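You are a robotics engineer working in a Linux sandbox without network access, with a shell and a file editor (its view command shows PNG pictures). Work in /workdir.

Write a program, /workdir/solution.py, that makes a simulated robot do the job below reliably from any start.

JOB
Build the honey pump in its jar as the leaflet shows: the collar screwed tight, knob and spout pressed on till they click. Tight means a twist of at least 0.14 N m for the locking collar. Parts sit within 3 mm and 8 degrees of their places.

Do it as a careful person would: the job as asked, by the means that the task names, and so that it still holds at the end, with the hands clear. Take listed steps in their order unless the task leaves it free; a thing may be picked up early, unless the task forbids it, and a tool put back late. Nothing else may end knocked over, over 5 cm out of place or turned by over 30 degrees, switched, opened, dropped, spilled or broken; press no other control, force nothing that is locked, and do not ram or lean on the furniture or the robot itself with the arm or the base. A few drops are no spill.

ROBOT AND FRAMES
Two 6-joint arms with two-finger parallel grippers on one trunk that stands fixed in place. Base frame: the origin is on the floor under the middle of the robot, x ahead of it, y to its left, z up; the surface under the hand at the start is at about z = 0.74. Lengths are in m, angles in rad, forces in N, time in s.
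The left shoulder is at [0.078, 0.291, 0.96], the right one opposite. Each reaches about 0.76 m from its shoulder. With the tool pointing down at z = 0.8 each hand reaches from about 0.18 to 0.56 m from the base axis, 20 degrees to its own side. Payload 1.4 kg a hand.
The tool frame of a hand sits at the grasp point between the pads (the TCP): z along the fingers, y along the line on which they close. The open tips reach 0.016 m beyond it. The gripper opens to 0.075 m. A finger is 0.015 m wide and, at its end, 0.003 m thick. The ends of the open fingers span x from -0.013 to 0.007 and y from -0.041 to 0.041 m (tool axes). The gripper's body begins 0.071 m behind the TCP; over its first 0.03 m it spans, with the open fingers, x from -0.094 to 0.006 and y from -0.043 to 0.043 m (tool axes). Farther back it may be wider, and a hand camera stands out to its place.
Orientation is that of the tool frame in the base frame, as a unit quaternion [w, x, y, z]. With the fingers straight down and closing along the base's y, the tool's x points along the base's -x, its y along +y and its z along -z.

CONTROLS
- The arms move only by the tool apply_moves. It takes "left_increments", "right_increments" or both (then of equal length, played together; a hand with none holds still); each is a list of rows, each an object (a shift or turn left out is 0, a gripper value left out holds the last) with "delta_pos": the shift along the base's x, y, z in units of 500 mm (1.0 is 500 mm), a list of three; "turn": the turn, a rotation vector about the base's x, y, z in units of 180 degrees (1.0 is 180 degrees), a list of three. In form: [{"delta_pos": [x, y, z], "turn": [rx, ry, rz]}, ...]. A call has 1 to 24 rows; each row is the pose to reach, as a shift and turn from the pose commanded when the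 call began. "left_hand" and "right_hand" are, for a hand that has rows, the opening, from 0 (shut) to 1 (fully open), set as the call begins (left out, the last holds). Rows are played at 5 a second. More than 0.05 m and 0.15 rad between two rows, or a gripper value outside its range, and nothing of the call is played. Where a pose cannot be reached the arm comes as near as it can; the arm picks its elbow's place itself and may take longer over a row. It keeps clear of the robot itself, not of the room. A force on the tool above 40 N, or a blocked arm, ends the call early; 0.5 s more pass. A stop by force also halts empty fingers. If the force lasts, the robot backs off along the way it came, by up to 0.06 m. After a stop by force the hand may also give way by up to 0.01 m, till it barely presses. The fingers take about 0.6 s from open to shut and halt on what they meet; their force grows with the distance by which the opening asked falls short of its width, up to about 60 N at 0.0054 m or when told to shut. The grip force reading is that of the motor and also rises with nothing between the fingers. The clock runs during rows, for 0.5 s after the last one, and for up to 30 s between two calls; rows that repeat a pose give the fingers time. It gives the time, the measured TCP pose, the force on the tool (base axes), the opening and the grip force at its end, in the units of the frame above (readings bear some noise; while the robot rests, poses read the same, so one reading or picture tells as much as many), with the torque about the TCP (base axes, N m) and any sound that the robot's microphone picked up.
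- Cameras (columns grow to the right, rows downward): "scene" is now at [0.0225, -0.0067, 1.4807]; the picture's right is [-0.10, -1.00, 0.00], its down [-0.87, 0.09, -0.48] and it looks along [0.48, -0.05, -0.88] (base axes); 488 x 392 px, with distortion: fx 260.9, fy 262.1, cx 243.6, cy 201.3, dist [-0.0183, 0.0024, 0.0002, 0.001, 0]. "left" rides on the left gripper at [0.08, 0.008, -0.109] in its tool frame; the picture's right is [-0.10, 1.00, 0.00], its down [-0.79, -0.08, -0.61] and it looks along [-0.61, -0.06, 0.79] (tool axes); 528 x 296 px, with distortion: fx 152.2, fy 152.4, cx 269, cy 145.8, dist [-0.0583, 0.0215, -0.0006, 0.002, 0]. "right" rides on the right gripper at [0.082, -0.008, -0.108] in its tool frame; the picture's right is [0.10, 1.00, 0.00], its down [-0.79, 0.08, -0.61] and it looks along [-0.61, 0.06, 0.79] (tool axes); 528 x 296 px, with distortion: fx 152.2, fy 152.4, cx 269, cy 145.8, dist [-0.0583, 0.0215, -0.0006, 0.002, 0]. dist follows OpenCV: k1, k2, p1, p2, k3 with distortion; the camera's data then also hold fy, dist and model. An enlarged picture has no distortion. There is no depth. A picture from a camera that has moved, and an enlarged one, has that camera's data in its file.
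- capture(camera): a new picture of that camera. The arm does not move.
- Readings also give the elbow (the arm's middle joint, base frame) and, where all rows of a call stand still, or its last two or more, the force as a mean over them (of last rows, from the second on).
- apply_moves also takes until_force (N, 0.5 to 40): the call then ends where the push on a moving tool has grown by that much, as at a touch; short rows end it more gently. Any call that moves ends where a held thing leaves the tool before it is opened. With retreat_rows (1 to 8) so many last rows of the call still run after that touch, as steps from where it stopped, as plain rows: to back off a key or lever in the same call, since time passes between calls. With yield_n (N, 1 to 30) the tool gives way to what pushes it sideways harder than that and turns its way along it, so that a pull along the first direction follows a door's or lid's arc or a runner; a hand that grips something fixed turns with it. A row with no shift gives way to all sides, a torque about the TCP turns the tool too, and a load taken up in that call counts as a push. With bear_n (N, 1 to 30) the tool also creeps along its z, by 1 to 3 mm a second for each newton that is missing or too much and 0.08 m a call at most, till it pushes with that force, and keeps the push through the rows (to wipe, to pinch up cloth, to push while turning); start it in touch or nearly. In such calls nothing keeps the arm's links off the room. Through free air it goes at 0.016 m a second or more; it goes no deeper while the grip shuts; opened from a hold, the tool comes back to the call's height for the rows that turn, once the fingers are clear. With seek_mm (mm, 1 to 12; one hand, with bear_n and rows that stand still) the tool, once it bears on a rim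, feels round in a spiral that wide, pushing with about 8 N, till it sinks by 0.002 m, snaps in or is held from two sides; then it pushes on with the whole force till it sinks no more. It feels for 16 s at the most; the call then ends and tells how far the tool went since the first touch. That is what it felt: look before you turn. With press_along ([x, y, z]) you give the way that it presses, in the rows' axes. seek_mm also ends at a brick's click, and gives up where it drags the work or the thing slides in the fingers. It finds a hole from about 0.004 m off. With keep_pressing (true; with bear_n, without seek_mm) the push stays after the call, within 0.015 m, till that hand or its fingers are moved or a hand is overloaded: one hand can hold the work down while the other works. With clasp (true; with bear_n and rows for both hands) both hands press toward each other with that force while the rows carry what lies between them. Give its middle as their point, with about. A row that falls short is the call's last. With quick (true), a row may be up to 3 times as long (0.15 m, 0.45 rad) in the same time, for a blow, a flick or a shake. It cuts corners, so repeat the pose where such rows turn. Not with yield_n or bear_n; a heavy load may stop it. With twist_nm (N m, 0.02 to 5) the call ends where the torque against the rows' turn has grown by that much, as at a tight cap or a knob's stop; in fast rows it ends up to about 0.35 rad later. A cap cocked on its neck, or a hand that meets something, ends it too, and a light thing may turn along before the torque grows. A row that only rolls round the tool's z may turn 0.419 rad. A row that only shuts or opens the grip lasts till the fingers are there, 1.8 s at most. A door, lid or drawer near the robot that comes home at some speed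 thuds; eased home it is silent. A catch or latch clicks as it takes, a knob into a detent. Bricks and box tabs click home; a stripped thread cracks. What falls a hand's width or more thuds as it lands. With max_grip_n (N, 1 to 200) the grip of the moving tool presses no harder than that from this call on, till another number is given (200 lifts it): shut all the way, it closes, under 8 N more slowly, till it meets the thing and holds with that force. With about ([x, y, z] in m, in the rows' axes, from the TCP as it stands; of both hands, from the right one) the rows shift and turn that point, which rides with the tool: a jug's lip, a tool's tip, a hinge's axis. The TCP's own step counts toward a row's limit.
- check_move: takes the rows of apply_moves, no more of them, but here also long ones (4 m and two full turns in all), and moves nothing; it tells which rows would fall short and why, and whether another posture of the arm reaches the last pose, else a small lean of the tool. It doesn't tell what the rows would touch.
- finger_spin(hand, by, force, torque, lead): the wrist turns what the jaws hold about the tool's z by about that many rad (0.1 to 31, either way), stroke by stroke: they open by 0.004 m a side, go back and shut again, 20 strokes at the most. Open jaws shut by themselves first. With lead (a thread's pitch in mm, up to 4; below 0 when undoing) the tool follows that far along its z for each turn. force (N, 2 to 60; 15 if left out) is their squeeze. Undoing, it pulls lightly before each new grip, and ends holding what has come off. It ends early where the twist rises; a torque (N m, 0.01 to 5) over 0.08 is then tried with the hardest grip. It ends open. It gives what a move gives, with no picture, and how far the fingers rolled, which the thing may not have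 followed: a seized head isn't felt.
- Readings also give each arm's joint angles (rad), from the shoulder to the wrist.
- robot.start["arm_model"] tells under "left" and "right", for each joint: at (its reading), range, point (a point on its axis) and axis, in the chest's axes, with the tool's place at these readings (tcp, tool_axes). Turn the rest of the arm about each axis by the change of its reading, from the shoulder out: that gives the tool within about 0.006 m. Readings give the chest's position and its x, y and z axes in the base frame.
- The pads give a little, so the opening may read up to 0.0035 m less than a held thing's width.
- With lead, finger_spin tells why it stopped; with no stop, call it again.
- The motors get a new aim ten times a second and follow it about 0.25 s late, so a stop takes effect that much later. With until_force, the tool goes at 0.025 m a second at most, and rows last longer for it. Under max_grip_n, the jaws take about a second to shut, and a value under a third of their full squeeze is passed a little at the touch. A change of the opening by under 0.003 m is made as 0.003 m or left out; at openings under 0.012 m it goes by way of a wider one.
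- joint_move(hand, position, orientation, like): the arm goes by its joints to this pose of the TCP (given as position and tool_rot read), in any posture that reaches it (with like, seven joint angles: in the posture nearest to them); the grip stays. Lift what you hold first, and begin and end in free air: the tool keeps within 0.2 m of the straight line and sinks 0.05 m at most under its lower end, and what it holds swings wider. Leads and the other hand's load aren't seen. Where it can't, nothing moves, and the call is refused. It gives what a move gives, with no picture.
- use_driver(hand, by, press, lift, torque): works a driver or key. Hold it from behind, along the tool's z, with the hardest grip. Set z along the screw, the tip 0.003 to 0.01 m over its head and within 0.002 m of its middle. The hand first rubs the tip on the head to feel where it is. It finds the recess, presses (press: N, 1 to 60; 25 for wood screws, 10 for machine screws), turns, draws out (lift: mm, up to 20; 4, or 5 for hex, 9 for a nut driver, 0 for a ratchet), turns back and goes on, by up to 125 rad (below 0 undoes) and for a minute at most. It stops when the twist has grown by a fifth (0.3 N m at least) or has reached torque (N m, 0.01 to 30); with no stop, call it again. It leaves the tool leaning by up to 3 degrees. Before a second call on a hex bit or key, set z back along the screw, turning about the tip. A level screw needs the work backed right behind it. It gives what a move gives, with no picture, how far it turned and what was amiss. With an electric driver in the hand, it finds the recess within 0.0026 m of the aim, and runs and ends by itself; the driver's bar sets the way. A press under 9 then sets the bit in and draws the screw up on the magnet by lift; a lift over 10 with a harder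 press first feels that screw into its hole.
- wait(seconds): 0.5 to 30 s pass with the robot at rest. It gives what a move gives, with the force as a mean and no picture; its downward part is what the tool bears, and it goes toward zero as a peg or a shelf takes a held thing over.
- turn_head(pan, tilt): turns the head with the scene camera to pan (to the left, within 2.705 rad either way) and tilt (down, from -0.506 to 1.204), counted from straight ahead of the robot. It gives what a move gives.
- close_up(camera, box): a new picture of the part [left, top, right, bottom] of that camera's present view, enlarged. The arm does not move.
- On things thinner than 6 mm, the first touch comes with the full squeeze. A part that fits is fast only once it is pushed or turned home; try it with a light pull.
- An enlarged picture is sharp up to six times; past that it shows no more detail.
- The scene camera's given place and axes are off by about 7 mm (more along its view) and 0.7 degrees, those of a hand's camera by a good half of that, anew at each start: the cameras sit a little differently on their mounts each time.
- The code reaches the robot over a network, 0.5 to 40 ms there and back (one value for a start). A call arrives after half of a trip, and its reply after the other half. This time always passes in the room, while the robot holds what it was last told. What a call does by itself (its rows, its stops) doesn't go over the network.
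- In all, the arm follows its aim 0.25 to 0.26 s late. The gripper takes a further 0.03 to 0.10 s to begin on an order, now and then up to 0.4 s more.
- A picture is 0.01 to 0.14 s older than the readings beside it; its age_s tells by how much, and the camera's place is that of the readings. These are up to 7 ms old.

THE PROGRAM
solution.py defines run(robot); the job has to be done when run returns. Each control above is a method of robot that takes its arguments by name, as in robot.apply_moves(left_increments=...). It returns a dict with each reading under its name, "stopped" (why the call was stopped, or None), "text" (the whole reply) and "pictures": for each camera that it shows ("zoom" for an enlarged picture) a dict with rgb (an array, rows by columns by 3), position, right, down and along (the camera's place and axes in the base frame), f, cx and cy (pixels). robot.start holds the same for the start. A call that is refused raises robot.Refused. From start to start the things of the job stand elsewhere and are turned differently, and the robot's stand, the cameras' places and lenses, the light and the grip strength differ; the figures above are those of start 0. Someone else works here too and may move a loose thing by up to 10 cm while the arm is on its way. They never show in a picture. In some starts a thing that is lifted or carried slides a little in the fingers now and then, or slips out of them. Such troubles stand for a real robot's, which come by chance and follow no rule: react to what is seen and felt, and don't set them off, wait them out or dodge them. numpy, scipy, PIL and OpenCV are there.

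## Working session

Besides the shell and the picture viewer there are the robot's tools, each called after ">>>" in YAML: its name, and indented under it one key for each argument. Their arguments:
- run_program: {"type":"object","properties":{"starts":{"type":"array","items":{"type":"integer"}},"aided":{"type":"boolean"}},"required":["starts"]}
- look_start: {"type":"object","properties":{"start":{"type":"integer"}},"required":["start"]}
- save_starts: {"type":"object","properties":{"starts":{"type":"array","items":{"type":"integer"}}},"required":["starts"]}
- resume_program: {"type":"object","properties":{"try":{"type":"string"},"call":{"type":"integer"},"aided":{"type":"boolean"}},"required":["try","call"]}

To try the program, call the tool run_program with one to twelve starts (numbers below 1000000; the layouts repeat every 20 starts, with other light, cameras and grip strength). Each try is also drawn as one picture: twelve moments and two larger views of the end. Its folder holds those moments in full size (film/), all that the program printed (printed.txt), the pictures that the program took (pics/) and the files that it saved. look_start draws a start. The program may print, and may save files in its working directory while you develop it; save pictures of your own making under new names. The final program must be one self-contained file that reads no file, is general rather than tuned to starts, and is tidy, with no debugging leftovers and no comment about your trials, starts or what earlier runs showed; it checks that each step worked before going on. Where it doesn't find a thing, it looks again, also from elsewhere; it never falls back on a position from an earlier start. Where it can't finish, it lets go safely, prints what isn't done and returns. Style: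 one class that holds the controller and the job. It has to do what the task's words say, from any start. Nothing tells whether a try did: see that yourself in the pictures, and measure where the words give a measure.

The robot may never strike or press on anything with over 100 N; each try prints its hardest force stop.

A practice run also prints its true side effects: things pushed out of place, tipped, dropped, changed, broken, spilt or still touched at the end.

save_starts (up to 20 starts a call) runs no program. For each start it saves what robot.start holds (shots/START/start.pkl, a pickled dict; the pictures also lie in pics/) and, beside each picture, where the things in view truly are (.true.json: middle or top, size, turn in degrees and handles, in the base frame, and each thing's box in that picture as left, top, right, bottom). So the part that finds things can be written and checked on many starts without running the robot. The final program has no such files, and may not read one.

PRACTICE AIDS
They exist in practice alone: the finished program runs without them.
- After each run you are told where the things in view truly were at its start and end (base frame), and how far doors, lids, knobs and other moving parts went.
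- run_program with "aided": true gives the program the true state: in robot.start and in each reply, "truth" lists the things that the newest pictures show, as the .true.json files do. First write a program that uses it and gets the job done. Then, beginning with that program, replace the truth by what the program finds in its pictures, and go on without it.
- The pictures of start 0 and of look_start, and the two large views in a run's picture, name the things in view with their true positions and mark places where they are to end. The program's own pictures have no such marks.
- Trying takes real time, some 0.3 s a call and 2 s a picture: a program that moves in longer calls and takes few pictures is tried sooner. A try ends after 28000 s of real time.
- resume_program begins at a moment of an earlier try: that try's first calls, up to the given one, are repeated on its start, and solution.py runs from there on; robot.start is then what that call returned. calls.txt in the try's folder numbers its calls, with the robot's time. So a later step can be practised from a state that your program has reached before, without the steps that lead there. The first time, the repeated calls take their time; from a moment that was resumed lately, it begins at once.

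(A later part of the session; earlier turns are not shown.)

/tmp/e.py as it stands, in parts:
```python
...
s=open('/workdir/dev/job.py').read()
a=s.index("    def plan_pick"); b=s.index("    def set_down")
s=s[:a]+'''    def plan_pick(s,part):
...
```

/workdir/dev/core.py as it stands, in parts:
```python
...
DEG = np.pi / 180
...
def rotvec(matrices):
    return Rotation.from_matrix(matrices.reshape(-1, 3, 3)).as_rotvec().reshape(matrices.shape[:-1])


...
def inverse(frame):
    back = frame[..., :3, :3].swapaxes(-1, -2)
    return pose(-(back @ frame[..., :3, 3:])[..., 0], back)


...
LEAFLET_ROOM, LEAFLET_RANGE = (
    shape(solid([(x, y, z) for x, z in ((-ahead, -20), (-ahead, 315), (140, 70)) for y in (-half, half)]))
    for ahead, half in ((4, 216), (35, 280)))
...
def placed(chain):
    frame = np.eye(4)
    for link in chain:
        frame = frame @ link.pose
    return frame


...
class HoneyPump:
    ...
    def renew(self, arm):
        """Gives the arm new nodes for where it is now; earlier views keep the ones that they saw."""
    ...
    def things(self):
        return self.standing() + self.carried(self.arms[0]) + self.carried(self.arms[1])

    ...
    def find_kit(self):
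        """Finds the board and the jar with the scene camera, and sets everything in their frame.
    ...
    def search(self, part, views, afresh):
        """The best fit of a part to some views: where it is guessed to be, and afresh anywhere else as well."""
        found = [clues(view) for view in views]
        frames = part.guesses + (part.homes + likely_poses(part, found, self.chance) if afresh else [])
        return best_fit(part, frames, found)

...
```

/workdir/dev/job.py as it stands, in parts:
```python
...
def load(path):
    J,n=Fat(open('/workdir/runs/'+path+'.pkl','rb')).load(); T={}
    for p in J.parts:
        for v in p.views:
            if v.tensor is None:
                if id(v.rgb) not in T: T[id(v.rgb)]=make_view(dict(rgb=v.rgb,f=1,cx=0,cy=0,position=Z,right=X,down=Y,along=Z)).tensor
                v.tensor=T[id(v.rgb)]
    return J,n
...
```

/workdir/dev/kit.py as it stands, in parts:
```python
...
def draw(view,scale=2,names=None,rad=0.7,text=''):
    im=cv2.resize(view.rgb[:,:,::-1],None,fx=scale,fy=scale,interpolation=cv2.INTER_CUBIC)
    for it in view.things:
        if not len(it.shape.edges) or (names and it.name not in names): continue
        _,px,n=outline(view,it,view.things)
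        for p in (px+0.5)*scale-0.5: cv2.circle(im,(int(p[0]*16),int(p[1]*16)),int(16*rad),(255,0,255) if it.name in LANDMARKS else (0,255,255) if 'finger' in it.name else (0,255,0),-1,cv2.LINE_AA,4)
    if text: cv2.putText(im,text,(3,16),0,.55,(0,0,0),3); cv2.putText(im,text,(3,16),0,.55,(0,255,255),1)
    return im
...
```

View /workdir/runs/073_start2005/film.png

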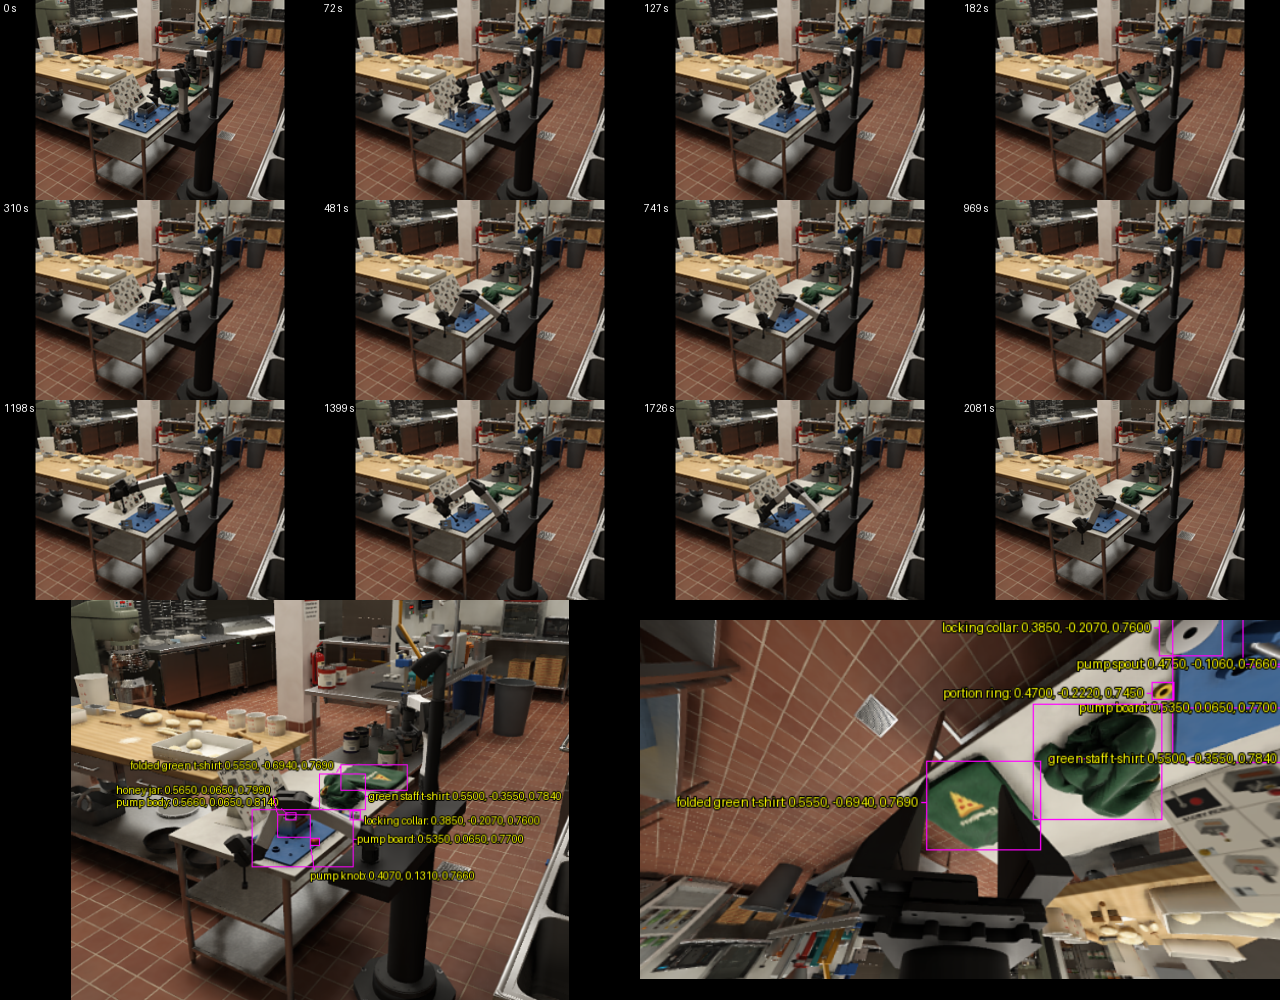

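```bash
cd /workdir; export OMP_NUM_THREADS=1 OPENBLAS_NUM_THREADS=1; sed -n 120,200p dev/job.py; cat dev/rp.py; ls -d runs/*start*5 | awk -F'start' '$2%20==5'; cd dev; timeout 400 python3 dummy.py 5 | tail -2; grep -n -A14 "plan lid" /tmp/dummy5.txt | head -40
```

```text
        LAST['locked']=None; was=arm.tool.pose; sd=np.sqrt(np.diag(np.linalg.inv(arm.tool.weight))); V=super().look(arm,around,radius)
        d=twist(was,arm.tool.pose); a=[kit_agreement([v]) for v in V]; n=sum(agreement(V[:1],k)[1] for k in LANDMARKS)
        if s.verbose>1 or a[0]<.45 or length(d[:3])>5*MM or LAST['locked']: P(s.tag(),'  look',arm.name,'LOCK %.2f'%LAST['locked'] if LAST['locked'] is not None else '',desc(was),'moved',mm(d),'sd %.1f %.2f'%(length(sd[:3])/MM,length(sd[3:])/DEG),'kit %.2f %.2f n %d'%(*a,n),arm.angles.round(2))
        return V
    def follow_kit(s):
        was=s.scene.chain[0]; super().follow_kit()
        if s.scene.chain[0] is not was: P(s.tag(),'KIT MOVED',mm(twist(np.eye(4),s.scene.chain[0].prior@inverse(was.prior))))
    def find_route(s,arm,goal,strays,margin):
        t=time.process_time(); r=super().find_route(arm,goal,strays,margin); t=time.process_time()-t
        if strays: P(s.tag(),'   route',arm.name,margin,r is not None,'%.1fs'%t,arm.angles.round(2),goal.round(2),(s.gaps(arm,np.array([arm.angles,goal]),s.standing())/MM).round())
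        return r
    def turn_collar(s,arm,stroke,*a,**k):
        v,s.verbose=s.verbose,0
        try: r=super().turn_collar(arm,stroke,*a,**k)
        finally: s.verbose=v
        P(s.tag(),"  stroke",arm.name,len(stroke) if len(a[1])==1 else 9,r); return r
    def glide(s,arm,tool,*a,**k):
        r=super().glide(arm,tool,*a,**k)
        if s.verbose>1 or not r or arm.push: P(s.tag(),'  glide',arm.push,((arm.tool.pose-tool)[:3,3]/MM).round(1),'F',s.reply[arm.name+'_wrist_force'],s.reply[arm.name+'_ft_torque'])
        return r
    def shove(s,arm,tool,force):
        r=super().shove(arm,tool,force); P(s.tag(),'  shove',force,r,((arm.tool.pose-tool)[:3,3]/MM).round(1),(rotvec(arm.tool.pose[:3,:3]@tool[:3,:3].T)/DEG).round(1),'F',s.reply[arm.name+'_wrist_force']); return r
    def grasp(s,arm,width,*a):
        s.widths=[]
        try: super().grasp(arm,width,*a)
        finally:
            if s.verbose: P(s.tag(),'  grasp %.1f ->'%(width/MM),np.round(s.widths,1),'%.0fN'%s.reply[arm.name+'_grasp_force'])
    def set_fingers(s,arm,*a):
        super().set_fingers(arm,*a); s.widths=getattr(s,'widths',[])[-4:]+[arm.width/MM]
    def measure(s,arm,around,radius,helpers=(),hosts=()):
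        held=arm.part.chain[1]; was=held.pose; F0=s.held_pose(arm); H=[placed(h.chain) for h in hosts]; super().measure(arm,around,radius,helpers,hosts); V=LAST['fit'][0][0]; V=V[1::2]+V[-1:]
        d=held.pose@inverse(was); F=s.held_pose(arm)
        P(s.tag(),'measure',arm.part.name,'slip',mm(twist(np.eye(4),d)),'at',(F[:3,3]/MM).round(1),(F[:2,2]/DEG).round(1),'agree',np.round([agreement([v],arm.part.name)[0] for v in V],2),*[f'host {where(h)}' for h in hosts if h.chain])
        s.shot(V,'measure '+arm.part.name)
def resume(robot,path):
    spy=Spy(robot); J,spy.n=load(path); J.robot=spy; J.troubles=RuntimeError,ValueError,robot.Refused
    refresh(J); J.reply=robot.start; return spy,J
def refresh(J):
    for p,q in zip(J.parts,kit_parts()):
        for k,v in vars(q).items():
            if k not in('chain','views','done','guesses','over_pump','tried') or not hasattr(p,k): setattr(p,k,v)
    J.leaflet=getattr(J,'leaflet',[]); J.set_seats(); J.trouble_count=0; J.swaying=False
def offline(path):
    J,n=load(path); J.robot=Record(n=n); refresh(J); return J
def near(J,arm,q,w=None,within=.06):
    f=true_links(arm,q); w=arm.width if w is None else w
    for it in J.standing():
        it=Record(**{**vars(it),'margin':0})
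        r=[min(clearance(f[6]@pose(s*w/2*Y),FINGER_BEADS[s],[it],.1) for s in(-1,1)),clearance(f[6],PALM_BEADS,[it],.1)]+[clearance(f[k],b,[it],.1) for k,b in LIMB_BEADS.items()]
        if min(r)<within: print('   ',it.name,(np.array(r)/MM).round())
def play(robot,state=None,references=False,most=6,verbose=1,last=1e9,cls=None):
    t0=time.time(); LOG[0]=open('log.txt','w')
    if state: spy,J=resume(robot,state)
    else: spy=Spy(robot); J=(cls or Job)(spy); J.layout=layout_of()
    spy.last=last
    if not isinstance(robot,Replay): spy.record()
    J.references,J.most_troubles,J.verbose=references,most,verbose
    try: J.build()
    except Exception as e: P(traceback.format_exc()); print('CRASH',repr(e))
    import resource; print('real %.0f cpu %.0f mem %.0f'%(time.time()-t0,time.process_time(),resource.getrusage(0).ru_maxrss/1e3))
class Only(Job):
    """builds only the named parts, fakes the others, and fetches the last one"""
    names=('body','lid','collar')
    def build(s):
        s.persist(s.find_kit); s.persist(s.find_parts)
        for p in s.parts:
            if p.name==s.names[-1]: s.persist(s.bring,p); P('FETCHED',bool(s.holder(p))); return
            if p.name in s.names:
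                if not s.persist(s.install,p): return
            elif not p.done:
                if p.chain: s.fixtures.append(thing('left over',p.shape,*p.chain))
                p.chain=() if p.seat.shades else (node(s.rest_pose(p)),); p.done=True
class Short(Job):
    """only finds the kit and the parts"""
    def build(s):
        if s.persist(s.find_kit):
            P('rests',[a.rests[0].round(1) for a in s.arms],'kit at',(s.arms[0].shoulder@inverse(s.arms[0].foot))[:3,3]-truth_of(s.layout)['jar']['centre'])
            s.persist(s.find_parts); s.follow_kit()
            for a in s.arms: P(a.name,'foot flaw',mm(a.flaws[:6]))
"""replays a run's tape offline"""
import sys; sys.path.insert(0,'/workdir/dev')
from job import *
import job
def replay(run,cls=Job,state=None,call=0,last=1e9,verbose=1,log='/tmp/rp/log.txt'):
    os.makedirs('/tmp/rp',exist_ok=True); os.chdir('/tmp/rp'); LOG[0]=open(log,'w') if log else None
    if state:
        J,n=load(f'{run}/{state}'); spy=Spy(Replay(run,n)); spy.n=n; J.robot=spy; J.troubles=RuntimeError,ValueError; refresh(J); J.__class__=cls
    else: spy=Spy(Replay(run)); J=cls(spy); J.layout=int(run.split('start')[1].split('_')[0])%20
    spy.last=last; J.references,J.most_troubles,J.verbose=False,99,verbose
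    try: J.build()
    except (KeyError,StopIteration) as e: print('end',spy.n,repr(e))
    return J
runs/018_start5
runs/021_start5
runs/022_start5
runs/048_start5
runs/054_start65
runs/055_start65
runs/056_start65
runs/057_start65
runs/059_start105
runs/060_start125
runs/063_start1005
runs/066_start3005
runs/067_start3005
runs/068_start3005
runs/071_start305
runs/072_start405
runs/073_start2005
The pump is built.
5 real 53 sim 572 mem 193
29:[90] plan lid right [10.12  0.77] w 48.8 tilt 37 head 0  at [  34.4 -175.2    0. ] [0. 0. 0.] 1s
30-[102] set_down True [-136.  -56.   -1.] [ 0. -0.  0.] (np.float64(inf),)
31:[104] plan lid left [4.21 0.72] w 48.8 tilt 45 head -0  at [-136.  -56.   -1.] [ 0. -0.  0.] 0s
32-[111] put lid left tilt 45 head -0 26.0 cost 2.4
33-[118]   in, offset [ -0.   0. -26.] helpers 1
34-   watch lid ['left', 'right']
35-[120] DONE install_lid t=0
36-[122] plan collar left [2.31 1.09] w 42.3 tilt 39 head -79  at [-175.1 -268.9   -5.5] [-0.36 -0.22  0.91] 0s
37-[131] put collar left tilt 52 head -30 14.0 cost 0.8
38-[139]   in, offset [ -0.   0. -14.] helpers 1
39-   watch collar ['left', 'right']
40-[141] DONE install_collar t=0
41-   strokes of 25 left
42-   strokes of 25 left
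43-   watch collar ['left']
44-[227] DONE tighten_collar t=0
45-[229] plan ring right [5.28 2.31] w 23.6 tilt 45 head 48  at [ -94.9 -288.2  -14. ] [-0. -0.  1.] 1s
```

```bash
cd /workdir; for r in $(ls -d runs/*start*5 | awk -F'start' '$2%20==5'); do [ -f $r/log.txt ] && { echo == $r; grep -E "plan lid|put lid|set_down|TROUBLE|DONE install_lid|leaflet" $r/log.txt | head -12; }; done 2>/dev/null | tail -70; ls runs/073_start2005/pics | sed -n '380,420p'
```

```text
[204] TROUBLE install_body RuntimeError("the left arm can't reach that far") drive < line_up < align < put < install
[219] set_down False [-50.1 225.9  41.1] [  9.7  48.7 -45.7] (np.float64(inf),)
[222] set_down False [-49.7 224.2  42.2] [  6.5  50.4 -46.2] (np.float64(inf),)
[229] TROUBLE install_body RuntimeError('the body did not come down on the board') set_down < bring < install
[247] TROUBLE install_body RuntimeError('the body did not come down on the board') set_down < bring < install
[299] set_down True [-130.   251.6   -4.4] [  0.6  -0.1 100.6] (np.float64(inf),)
[391] TROUBLE install_first_ball RuntimeError('the first ball is not home') leave < install
== runs/055_start65
[180] TROUBLE install_first_ball KeyError('last call') send < drive < follow < park < view_closely < peer < seated < leave < install
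== runs/059_start105
[120] TROUBLE install_body RuntimeError('the body did not go in') put < install
[132] TROUBLE install_body RuntimeError('the left arm did not get through') travel < put < install
[143] TROUBLE install_body RuntimeError('the left arm did not get through') travel < put < install
[154] TROUBLE install_body RuntimeError('the left arm did not get through') travel < put < install
[289] TROUBLE install_spring RuntimeError('no hand can get at the spring') pick < bring < install
[293] TROUBLE install_spring RuntimeError('no hand can get at the spring') pick < bring < install
[297] TROUBLE install_spring RuntimeError('no hand can get at the spring') pick < bring < install
[301] TROUBLE install_spring RuntimeError('no hand can get at the spring') pick < bring < install
[305] TROUBLE install_spring RuntimeError('no hand can get at the spring') pick < bring < install
[309] TROUBLE install_spring RuntimeError('no hand can get at the spring') pick < bring < install
== runs/060_start125
[335] plan lid right [10.48  0.8 ] w 48.8 tilt 38 head -0  at [  35.1 -175.3    0. ] [ 0.  -0.  -0.2] 1s
[359] set_down True [-136.   -57.    -0.2] [ 0.1 -0.3 -0.1] (np.float64(inf),)
[365] plan lid left [4.57 0.8 ] w 48.8 tilt 53 head -0  at [-138.8  -58.2    0. ] [ 0.  -0.  -0.5] 0s
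[384] put lid left tilt 53 head 0 14.0 cost 2.9
[434] DONE install_lid t=504
[799] set_down True [-160.4  -19.6   14.1] [ -23.1  131.8 -101.2] (np.float64(inf),)
[873] TROUBLE install_spout RuntimeError('the fingers missed the part') grasp < pick < install
[905] TROUBLE install_spout RuntimeError('the spout has not clicked') install
== runs/066_start3005
== runs/067_start3005
[346] plan lid right [11.38  0.8 ] w 48.8 tilt 38 head -0  at [  35.2 -175.6    0. ] [ 0.  -0.  -0.2] 1s
[369] set_down True [-135.3  -52.2    4.3] [0.2 0.1 0.3] (np.float64(inf),)
[375] plan lid left [5.44 0.78] w 48.8 tilt 53 head -0  at [-136.8  -53.7    0. ] [ 0.  -0.  -0.4] 0s
[396] put lid left tilt 52 head -0 20.0 cost 3.7
[466] TROUBLE install_lid RuntimeError('the lid is not home') leave < install
== runs/068_start3005
   leaflet True [ 208. -120.]
[326] plan lid right [10.17  0.8 ] w 48.8 tilt 38 head -0  at [  35.2 -175.6    0. ] [ 0.  -0.  -0.1] 1s
[345] TROUBLE install_lid RuntimeError('the lid did not come down on the board') set_down < bring < install
[367] set_down True [-139.5  -53.9    4.8] [ 0.5 -0.2  0.1] (np.float64(inf),)
[373] plan lid left [4.24 0.8 ] w 48.8 tilt 53 head -0  at [-137.7  -55.3    0. ] [ 0.  -0.  -0.3] 0s
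[392] put lid left tilt 52 head 0 20.0 cost 2.6
[439] DONE install_lid t=518
[724] TROUBLE install_ring RuntimeError('the ring slipped out of the fingers') send < drive < follow < travel < put < install
[942] set_down True [-161.   -19.9   14.4] [ -22.5  131.6 -101.1] (np.float64(inf),)
== runs/071_start305
   leaflet True [ 206. -114.]
[101] TROUBLE install_body RuntimeError('the body is not home') leave < install
[376] plan lid right [10.26  0.81] w 48.8 tilt 38 head 0  at [  35.3 -175.4    0. ] [ 0. -0.  0.] 1s
[394] TROUBLE install_lid RuntimeError('the lid slipped out of the fingers') send < drive < follow < travel < set_down < bring < install
[427] plan lid right [10.2   0.75] w 48.8 tilt 38 head -0  at [  22.4 -179.9    0. ] [ 0. -0. -0.] 1s
[454] set_down True [-135.3  -57.5   -0.5] [ 0.3 -0.1  0. ] (np.float64(inf),)
[460] plan lid left [4.34 0.8 ] w 48.8 tilt 53 head -1  at [-137.6  -58.6    0. ] [ 0.  -0.  -0.6] 0s
[481] put lid left tilt 52 head -0 14.0 cost 2.8
[523] DONE install_lid t=640
[739] set_down True [-151.2 -119.     1. ] [-0. -0.  1.] (np.float64(inf),)
[750] TROUBLE install_ring RuntimeError('the ring was not where it had been') pick < bring < install
[957] TROUBLE install_spout RuntimeError('the spout slipped out of the fingers') send < drive < glide < lift < bring < install
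== runs/072_start405
   leaflet True [ 210. -114.]
[337] plan lid right [10.52  0.81] w 48.8 tilt 38 head -0  at [  35.3 -175.4    0. ] [ 0. -0. -0.] 1s
[364] set_down True [-135.1  -54.5    1. ] [ 0.4 -0.2 -0. ] (np.float64(inf),)
[370] plan lid left [4.59 0.8 ] w 48.8 tilt 53 head -0  at [-136.7  -55.7    0. ] [ 0.  -0.  -0.4] 0s
[375] TROUBLE install_lid RuntimeError('the lid was not where it had been') pick < bring < install
[408] plan lid left [9.1  3.84] w 48.8 tilt 53 head 0  at [-107.6  -45.6    0. ] [ 0.  -0.   0.4] 1s
[426] put lid left tilt 53 head -0 20.0 cost 2.5
[472] DONE install_lid t=612
[665] set_down True [-150.8 -120.     0.8] [-0.  0.  1.] (np.float64(inf),)
[813] set_down True [-162.7  -36.6   15. ] [ -23.2  132.1 -101.3] (np.float64(inf),)
1383_zoom.png
1387_left.json
1387_left.png
1388_zoom.json
1388_zoom.png
138_right.json
138_right.png
1397_left.json
1397_left.png
1398_zoom.json
1398_zoom.png
1399_zoom.json
1399_zoom.png
139_zoom.json
139_zoom.png
1407_zoom.json
1407_zoom.png
1409_left.json
1409_left.png
140_zoom.json
140_zoom.png
1410_zoom.json
1410_zoom.png
1414_left.json
1414_left.png
1415_zoom.json
1415_zoom.png
1423_left.json
1423_left.png
1424_zoom.json
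1424_zoom.png
1425_zoom.json
1425_zoom.png
1433_zoom.json
1433_zoom.png
1434_zoom.json
1434_zoom.png
1435_zoom.json
1435_zoom.png
1436_zoom.json
1436_zoom.png
```

```bash
cd /workdir; cat mont.py | head -20; awk '{print $1,$2,$4}' runs/073_start2005/calls.txt | sed -n '280,470p' | awk '{printf "%s:%s:%s ",$1,$2,substr($3,1,3)}'; echo; python3 - <<'E'
import glob,json,re,cv2,numpy as np
d='/workdir/runs/073_start2005/pics/'
fs=sorted(glob.glob(d+'*.png'),key=lambda f:int(re.search(r'/(\d+)_',f).group(1)))
sel=[f for f in fs if 270<=int(re.search(r'/(\d+)_',f).group(1))<=480 and 'zoom' in f]
print(len(sel))
sel=sel[::max(1,len(sel)//42)][:48]
ims=[]
for f in sel:
    im=cv2.imread(f); im=cv2.resize(im,(264,170)); cv2.putText(im,f.split('/')[-1][:-9],(3,14),0,.5,(0,255,255),1); ims.append(im)
while len(ims)%6: ims.append(ims[0]*0)
cv2.imwrite('/tmp/a.png',np.vstack([np.hstack(ims[k:k+6]) for k in range(0,len(ims),6)]))
E
```

```text
import sys,cv2,numpy as np
def mont(files,out,cols=2,scale=1.0,label=True):
    ims=[cv2.imread(f) if isinstance(f,str) else f for f in files]
    ims=[cv2.resize(i,None,fx=scale,fy=scale,interpolation=cv2.INTER_CUBIC if scale>1 else cv2.INTER_AREA) for i in ims]
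    h=max(i.shape[0] for i in ims); w=max(i.shape[1] for i in ims)
    rows=(len(ims)+cols-1)//cols
    M=np.zeros((rows*h,cols*w,3),np.uint8)
    for k,i in enumerate(ims):
        r,c=divmod(k,cols); M[r*h:r*h+i.shape[0],c*w:c*w+i.shape[1]]=i
        if label and isinstance(files[k],str): cv2.putText(M,files[k].split('/')[-1][:-4],(c*w+3,r*h+14),0,0.45,(0,255,255),1)
    cv2.imwrite(out,M)
if __name__=='__main__':
    mont(sys.argv[4:],sys.argv[1],int(sys.argv[2]),float(sys.argv[3]))
280:361.1:wai 281:361.1:cap 282:361.2:clo 283:361.3:cap 284:361.4:clo 285:361.5:clo 286:364.5:app 287:366.2:app 288:367.4:app 289:369.1:app 290:370.3:wai 291:370.4:cap 292:370.5:clo 293:370.6:cap 294:370.7:clo 295:370.8:clo 296:371.0:clo 297:371.0:clo 298:371.1:clo 299:371.1:clo 300:379.2:app 301:384.5:app 302:385.4:app 303:387.2:app 304:388.5:wai 305:388.5:cap 306:388.6:clo 307:394.9:app 308:396.9:app 309:398.1:wai 310:398.1:cap 311:398.2:clo 312:400.6:app 313:402.3:app 314:404.1:app 315:405.3:app 316:407.1:app 317:408.3:wai 318:408.3:cap 319:408.4:clo 320:408.5:clo 321:414.9:app 322:416.5:app 323:418.0:app 324:419.3:app 325:421.0:app 326:422.4:app 327:422.4:clo 328:423.7:wai 329:423.7:cap 330:423.8:clo 331:427.7:app 332:431.9:app 333:437.2:app 334:438.4:wai 335:438.4:cap 336:438.5:clo 337:440.1:app 338:441.8:app 339:442.9:app 340:444.7:app 341:446.2:app 342:447.5:app 343:449.2:app 344:450.4:wai 345:450.5:cap 346:450.6:clo 347:450.7:clo 348:458.0:app 349:459.3:app 350:460.9:app 351:462.4:app 352:463.6:app 353:465.4:app 354:466.8:app 355:466.8:clo 356:468.1:wai 357:468.1:cap 358:468.2:clo 359:471.4:app 360:481.0:app 361:482.5:app 362:483.8:wai 363:483.8:cap 364:483.9:clo 365:485.4:app 366:486.5:app 367:488.1:app 368:488.8:app 369:490.5:app 370:491.8:wai 371:491.8:cap 372:491.9:clo 373:492.0:clo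 374:498.5:app 375:500.1:app 376:501.6:app 377:502.9:app 378:504.8:app 379:507.8:app 380:507.8:clo 381:509.1:wai 382:509.1:cap 383:509.2:clo 384:512.4:app 385:520.1:app 386:521.4:wai 387:521.4:cap 388:521.5:clo 389:523.0:app 390:524.7:app 391:526.0:app 392:527.6:app 393:528.8:app 394:530.5:app 395:531.8:wai 396:531.8:cap 397:531.9:clo 398:532.0:clo 399:539.2:app 400:544.6:app 401:548.4:app 402:549.9:app 403:551.5:app 404:552.7:app 405:554.5:app 406:556.9:app 407:557.0:clo 408:558.2:wai 409:558.2:cap 410:558.4:clo 411:561.8:app 412:566.6:app 413:567.8:wai 414:567.8:cap 415:568.0:clo 416:569.6:app 417:571.4:app 418:572.5:app 419:574.0:app 420:575.3:app 421:577.0:app 422:578.3:wai 423:578.3:cap 424:578.4:clo 425:578.5:clo 426:580.8:app 427:582.4:app 428:583.7:app 429:585.0:app 430:586.9:app 431:589.6:app 432:589.6:clo 433:590.9:wai 434:590.9:cap 435:591.0:clo 436:594.1:app 437:600.0:app 438:601.2:wai 439:601.2:cap 440:601.4:clo 441:602.9:app 442:604.0:app 443:605.6:app 444:606.8:app 445:608.5:app 446:609.8:wai 447:609.8:cap 448:609.9:clo 449:610.0:clo 450:612.4:app 451:613.9:app 452:615.2:app 453:616.5:app 454:618.4:app 455:621.5:app 456:621.5:clo 457:622.7:wai 458:622.8:cap 459:622.9:clo 460:625.9:app 461:631.5:app 462:632.7:wai 463:632.8:cap 464:632.9:clo 465:634.2:app 466:635.3:app 467:636.9:app 468:638.1:app 469:639.8:app 470:641.1:wai 
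0Traceback (most recent call last):
  File "<stdin>", line 11, in <module>
    return _nx.concatenate(arrs, 0, dtype=dtype, casting=casting)
           ~~~~~~~~~~~~~~~^^^^^^^^^^^^^^^^^^^^^^^^^^^^^^^^^^^^^^^
ValueError: need at least one array to concatenate
```

View /tmp/a.png

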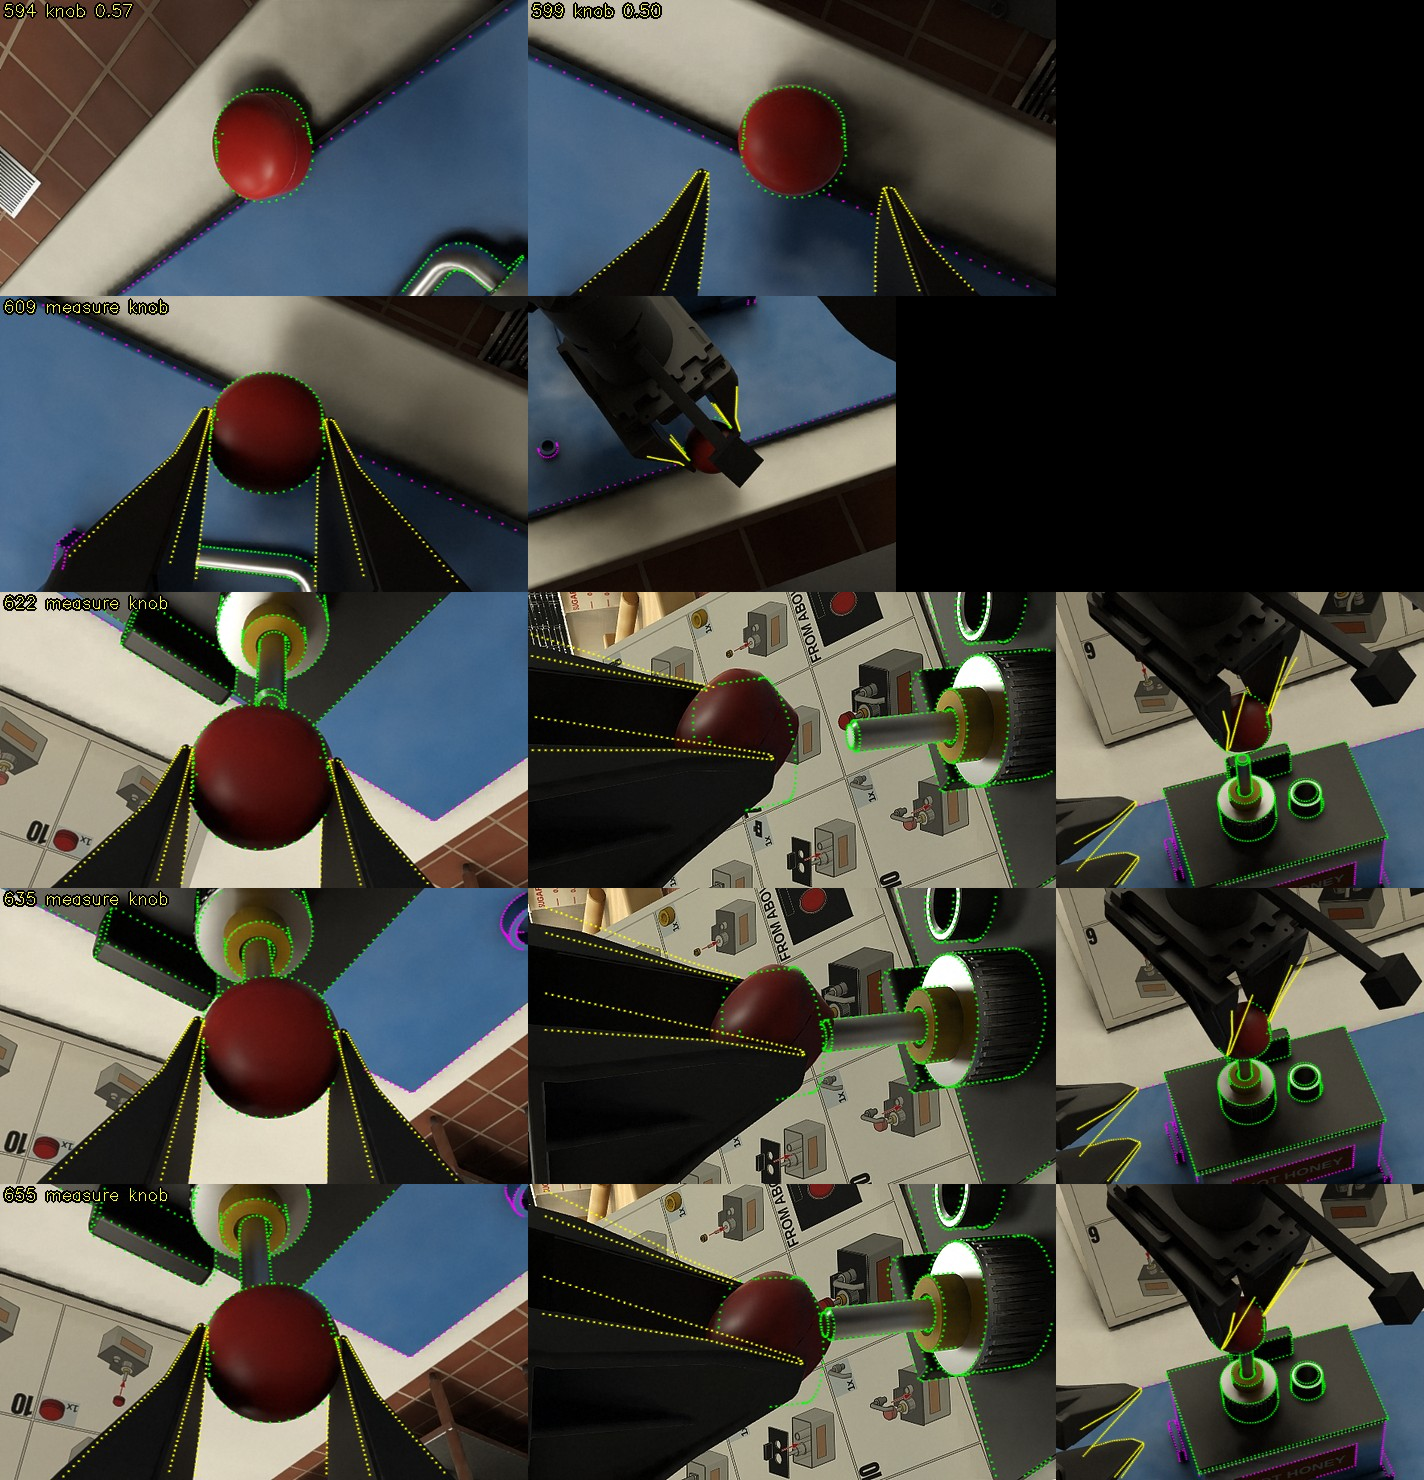

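```bash
cd /workdir; python3 - <<'E'
import glob,json,re,cv2,numpy as np,os
d='/workdir/runs/073_start2005/pics/'
num=lambda f:int(os.path.basename(f).split('_')[0])
fs=sorted(glob.glob(d+'*.png'),key=num)
sel=[f for f in fs if 280<=num(f)<=480 and 'zoom' in f]
print(len(sel))
sel=sel[:48]
ims=[]
for f in sel:
    im=cv2.imread(f); im=cv2.resize(im,(264,170)); cv2.putText(im,str(num(f)),(3,14),0,.5,(0,255,255),1); ims.append(im)
while len(ims)%6: ims.append(ims[0]*0)
cv2.imwrite('/tmp/b.png',np.vstack([np.hstack(ims[k:k+6]) for k in range(0,len(ims),6)]))
E
```

```text
45
```

View /tmp/b.png

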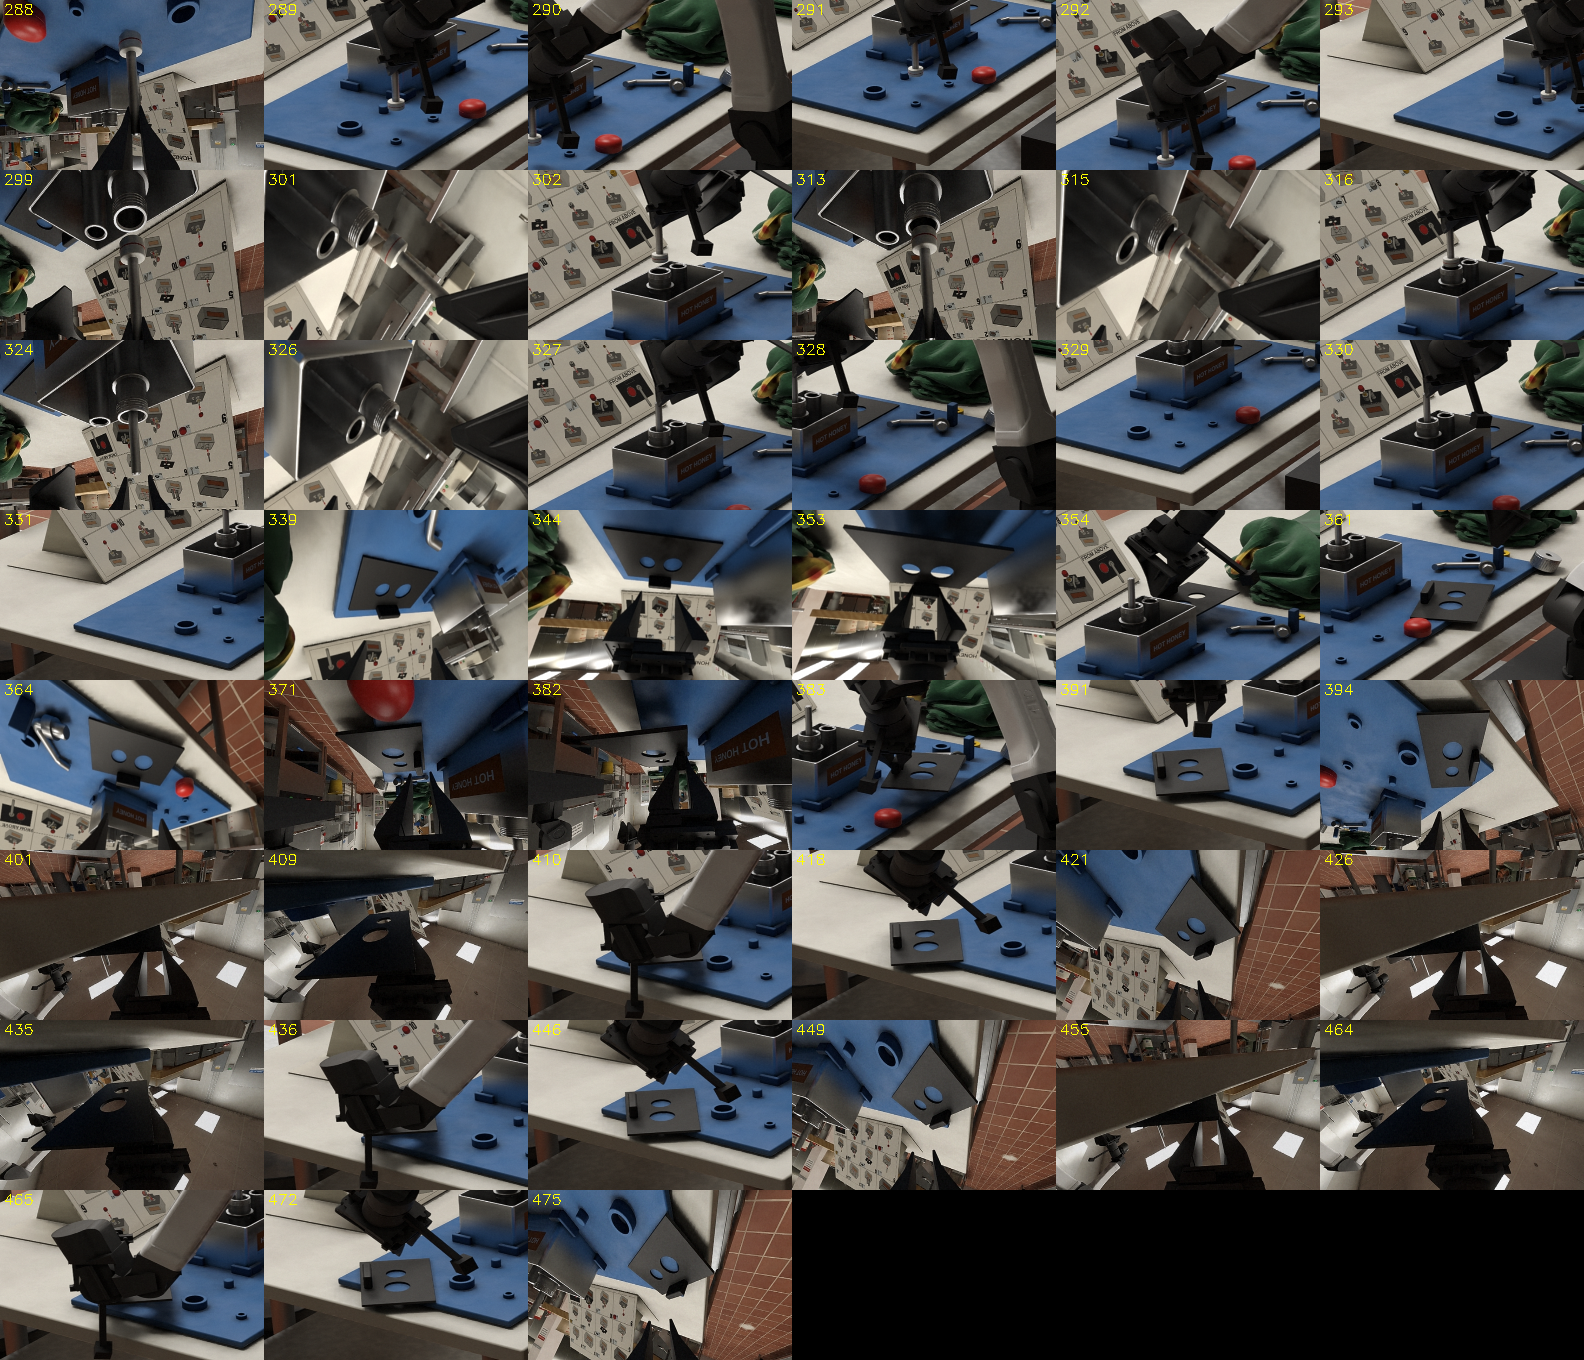

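```bash
cd /workdir; export OMP_NUM_THREADS=1 OPENBLAS_NUM_THREADS=1; ls runs/073_start2005/pics | sort -n | head -24 | tr '\n' ' '; cat runs/073_start2005/pics/$(ls runs/073_start2005/pics | sort -n | grep json | sed -n 4p); grep -n "def find_leaflet" -A16 src/d_vision.py; cat dev/kit.py | head -90
```

```text
000_left.json 000_left.png 000_right.json 000_right.png 000_scene.json 000_scene.png 003_scene.json 003_scene.png 004_zoom.json 004_zoom.png 005_zoom.json 005_zoom.png 006_zoom.json 006_zoom.png 007_zoom.json 007_zoom.png 008_zoom.json 008_zoom.png 009_zoom.json 009_zoom.png 010_zoom.json 010_zoom.png 011_zoom.json 011_zoom.png {"position": [-0.6753, 1.8573, 1.8371], "right": [-0.8547, -0.5191, 0.0], "down": [-0.2064, 0.3398, -0.9176], "along": [0.4763, -0.7842, -0.3976], "f": 518.9, "cx": 243.6, "cy": 201.3, "fy": 521.3, "dist": [-0.0183, 0.0024, 0.0002, 0.001, 0], "model": "radial", "age_s": 0.094}297:def find_leaflet(view):
298-    """The room to leave to the leaflet: where a view shows it, or else wherever it may stand."""
299-    middle = pose((0.22, -0.06, -BOARD_THICK * MM), rot(28 * DEG * Y))
300-    link = node(middle)
301-    view.things = view.things + [thing("leaflet", LEAFLET, link)]
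302-    for step, tolerance in (8, 2.0), (2, 1.0):
303-        foot, shifts = pose(link.pose[:3, 3]), grid(steps(-9, 9, 1), steps(-20, 20, 1), [0]) * step * MM
304-        turns = spin(Z, steps(-2, 2, 0.25) * step * DEG)
305-        motions = (foot @ pose(shifts)[:, None] @ turns @ inverse(foot)).reshape(-1, 4, 4)
306-        scores = try_motions(view, motions, tolerance, ["leaflet"], 200)
307-        link.pose = motions[scores.argmax()] @ link.pose
308-    return thing("leaflet", *((LEAFLET_ROOM, link) if scores.max() > 0.45 else (LEAFLET_RANGE, node(middle))))
309-
310-
311-def lock_on(views, link, motions, slack):
312-    """Places a camera's node from afar: tries its motions, and refines the best few by the kit's edges."""
313-    start, best = link.pose, (-1.0, link.pose)
"""dev helpers: drawing, logging, truth"""
import sys,time,pickle,os,json,glob,traceback
sys.path.insert(0,'/workdir'); sys.path.insert(0,'/workdir/dev')
import core
from core import *
from mont import mont
np.set_printoptions(precision=4,suppress=True,linewidth=170)
def draw(view,scale=2,names=None,rad=0.7,text=''):
    im=cv2.resize(view.rgb[:,:,::-1],None,fx=scale,fy=scale,interpolation=cv2.INTER_CUBIC)
    for it in view.things:
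        if not len(it.shape.edges) or (names and it.name not in names): continue
        _,px,n=outline(view,it,view.things)
        for p in (px+0.5)*scale-0.5: cv2.circle(im,(int(p[0]*16),int(p[1]*16)),int(16*rad),(255,0,255) if it.name in LANDMARKS else (0,255,255) if 'finger' in it.name else (0,255,0),-1,cv2.LINE_AA,4)
    if text: cv2.putText(im,text,(3,16),0,.55,(0,0,0),3); cv2.putText(im,text,(3,16),0,.55,(0,255,255),1)
    return im
def mm(t): return np.r_[t[...,:3]*1000,t[...,3:]/DEG].round(1)
def packed(r): return {**r,'pictures':{k:{**p,'rgb':cv2.imencode('.png',np.ascontiguousarray(p['rgb']))[1]} for k,p in r.get('pictures',{}).items()}}
def unpacked(r): return {**r,'pictures':{k:{**p,'rgb':cv2.imdecode(p['rgb'],1)} for k,p in r['pictures'].items()}}
def tape_of(run):
    with open(f'/workdir/runs/{run}/tape.pkl','rb') as f:
        while True:
            try: yield pickle.load(f)
            except EOFError: return
class Spy:
    """counts and times the robot's calls"""
    file=None; last=1e9
    def record(s): s.file=open('tape.pkl','wb'); pickle.dump(('start',{},packed(s.start)),s.file)
    def __init__(s,robot): s.r=robot; s.start=robot.start; s.Refused=robot.Refused; s.n=0; s.t={}; s.truth={}; s.tape=[robot.start]
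    def __getattr__(s,name):
        f=getattr(s.r,name)
        def call(**kw):
            t=time.time(); r=f(**kw); s.n+=1; e=s.t.setdefault(name,[0,0]); e[0]+=1; e[1]=round(e[1]+time.time()-t,1)
            for k in r.get('truth') or []: s.truth[k['name'].split()[-1]]=k
            if s.file: pickle.dump((name,kw,packed(r)),s.file); s.file.flush()
            if s.n>=s.last: raise KeyError('last call')
            s.now=r.get('time_s',0)
            return r
        return call
def truth_of(layout):
    f=f'/tmp/truth{layout}.pkl'
    if not os.path.exists(f):
        T={}
        for g in glob.glob('/workdir/shots/*/pics/*.true.json'):
            if int(g.split('/')[3])%20==layout:
                for t in json.load(open(g))['things']: T.setdefault(t['name'].split()[-1],t)
        pickle.dump(T,open(f,'wb'))
    return pickle.load(open(f,'rb'))
def slim(v): return Record(**{k:x for k,x in v.__dict__.items() if k not in('tensor','distances','camera')},cam=v.camera.name)

class Replay:
    """plays a run's tape back, from a call on"""
    Refused=OSError
    def __init__(s,run,call=0):
        s.tape=tape_of(run)
        for k in range(call+1): r=next(s.tape)[2]
        s.start=unpacked(r)
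    def __getattr__(s,name):
        def call(**kw):
            n,_,r=next(s.tape)
            if n!=name: raise KeyError(f'tape has {n}, not {name}')
            return unpacked(r)
        return call
def revive(v):
    """recompute the tensor of a slimmed view"""
    w=make_view(dict(rgb=v.rgb,f=v.focal[0],fy=v.focal[1],cx=v.centre[0]+.5,cy=v.centre[1]+.5,position=v.told[:3,3],right=v.told[:3,0],down=v.told[:3,1],along=v.told[:3,2]))
    v.tensor=w.tensor; v.camera=Record(name=v.cam); return v
def crops(V,point,radius=.06,size=230,names=None,most=6):
    """enlarged crops around a world point from the views that show it"""
    out=[]
    for v in V:
        p=carry(inverse(placed(v.chain)),point); c=project(v,p); r=v.focal[0]*radius/max(p[2],.01)
        if p[2]<=0 or (c<0).any() or (c>v.size).any(): continue
        s=size/2/r; im=cv2.warpAffine(v.rgb[:,:,::-1],np.array([[s,0,size/2-s*c[0]],[0,s,size/2-s*c[1]]]),(size,size),flags=cv2.INTER_CUBIC)
        for it in v.things:
            if len(it.shape.edges) and (it.name in names if names else True):
                for q in (outline(v,it,v.things)[1]-c)*s+size/2:
                    if (abs(q)<2000).all(): cv2.circle(im,(int(q[0]*16),int(q[1]*16)),9,(255,0,255) if it.name in LANDMARKS else (0,255,255) if 'finger' in it.name else (0,255,0),-1,cv2.LINE_AA,4)
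        out.append((-r,im))
    out=[im for _,im in sorted(out,key=lambda t:t[0])][:most]
    return out+[np.zeros((size,size,3),np.uint8)]*(most-len(out))
```

>>> save_starts:
  starts: [2005]

```text
shots/2005: start.pkl, pics/000_scene.true.json, pics/000_right.true.json, pics/000_left.true.json
```

```bash
cd /workdir; export OMP_NUM_THREADS=1 OPENBLAS_NUM_THREADS=1; cat > /tmp/k5.py <<'E'
import sys; sys.path.insert(0,'/workdir/dev')
from job import *
import core
run=sys.argv[1]; start=run.split('start')[1]
d=f'/workdir/runs/{run}/pics/'
def pic(f):
    p=json.load(open(f[:-4]+'.json')); p['rgb']=cv2.imread(f)[:,:,::-1]; return p
files=sorted(glob.glob(d+'*.png'),key=lambda f:int(os.path.basename(f).split('_')[0]))[3:]
class F:
    Refused=KeyError; n=0
    def nxt(s,key):
        f=files.pop(0); print('  pic',os.path.basename(f)); return {'pictures':{key:pic(f)}}
    def capture(s,camera): return s.nxt(camera)
    def close_up(s,camera,box): return s.nxt('zoom')
f=F(); f.start=pickle.load(open(f'/workdir/shots/{start}/start.pkl','rb'))
class K(HoneyPump):
    def jump(s,arm,q): arm.aim=arm.wanted=arm.angles=q; s.renew(arm)
tm=core.try_motions
def spy(view,motions,tol,names=None,most=120):
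    r=tm(view,motions,tol,names,most)
    if names==['leaflet']: print('leaflet score',r.max()); spy.view=view
    return r
core.try_motions=spy
J=K(f); J.find_kit()
print(J.leaflet[0].shape is LEAFLET_ROOM, placed(J.leaflet[0].chain)[:3,3], placed(spy.view.things[-1].chain)[:3,3], rotvec(placed(spy.view.things[-1].chain)[:3,:3])/DEG)
print('kit at',(J.arms[0].shoulder@inverse(J.arms[0].foot))[:3,3], rotvec(J.arms[0].foot[:3,:3])/DEG, [a.rests[0] for a in J.arms])
print('truth leaflet',pickle.load(open('/workdir/dev/leaflets.pkl','rb'))[int(start)%20][:3,3])
cv2.imwrite('/tmp/b.png',draw(spy.view,3))
E
python3 /tmp/k5.py 073_start2005
```

```text
  pic 003_scene.png
  pic 004_zoom.png
  pic 005_zoom.png
  pic 006_zoom.png
  pic 007_zoom.png
   scene agreement 0.75
leaflet score 0.6948842
leaflet score 0.5705237
True [ 0.21  -0.12  -0.014] [ 0.21  -0.12  -0.014] [-1.0996 27.9855  4.4101]
kit at [0.5725 0.058  0.7553] [0.     0.     0.0415] [array([ 0.8, -0.5,  1.2,  1.3,  0. ,  0. ]), array([-0.8 ,  0.06,  1.55,  1.38,  0.  ,  0.  ])]
truth leaflet [ 0.206 -0.114 -0.014]
```

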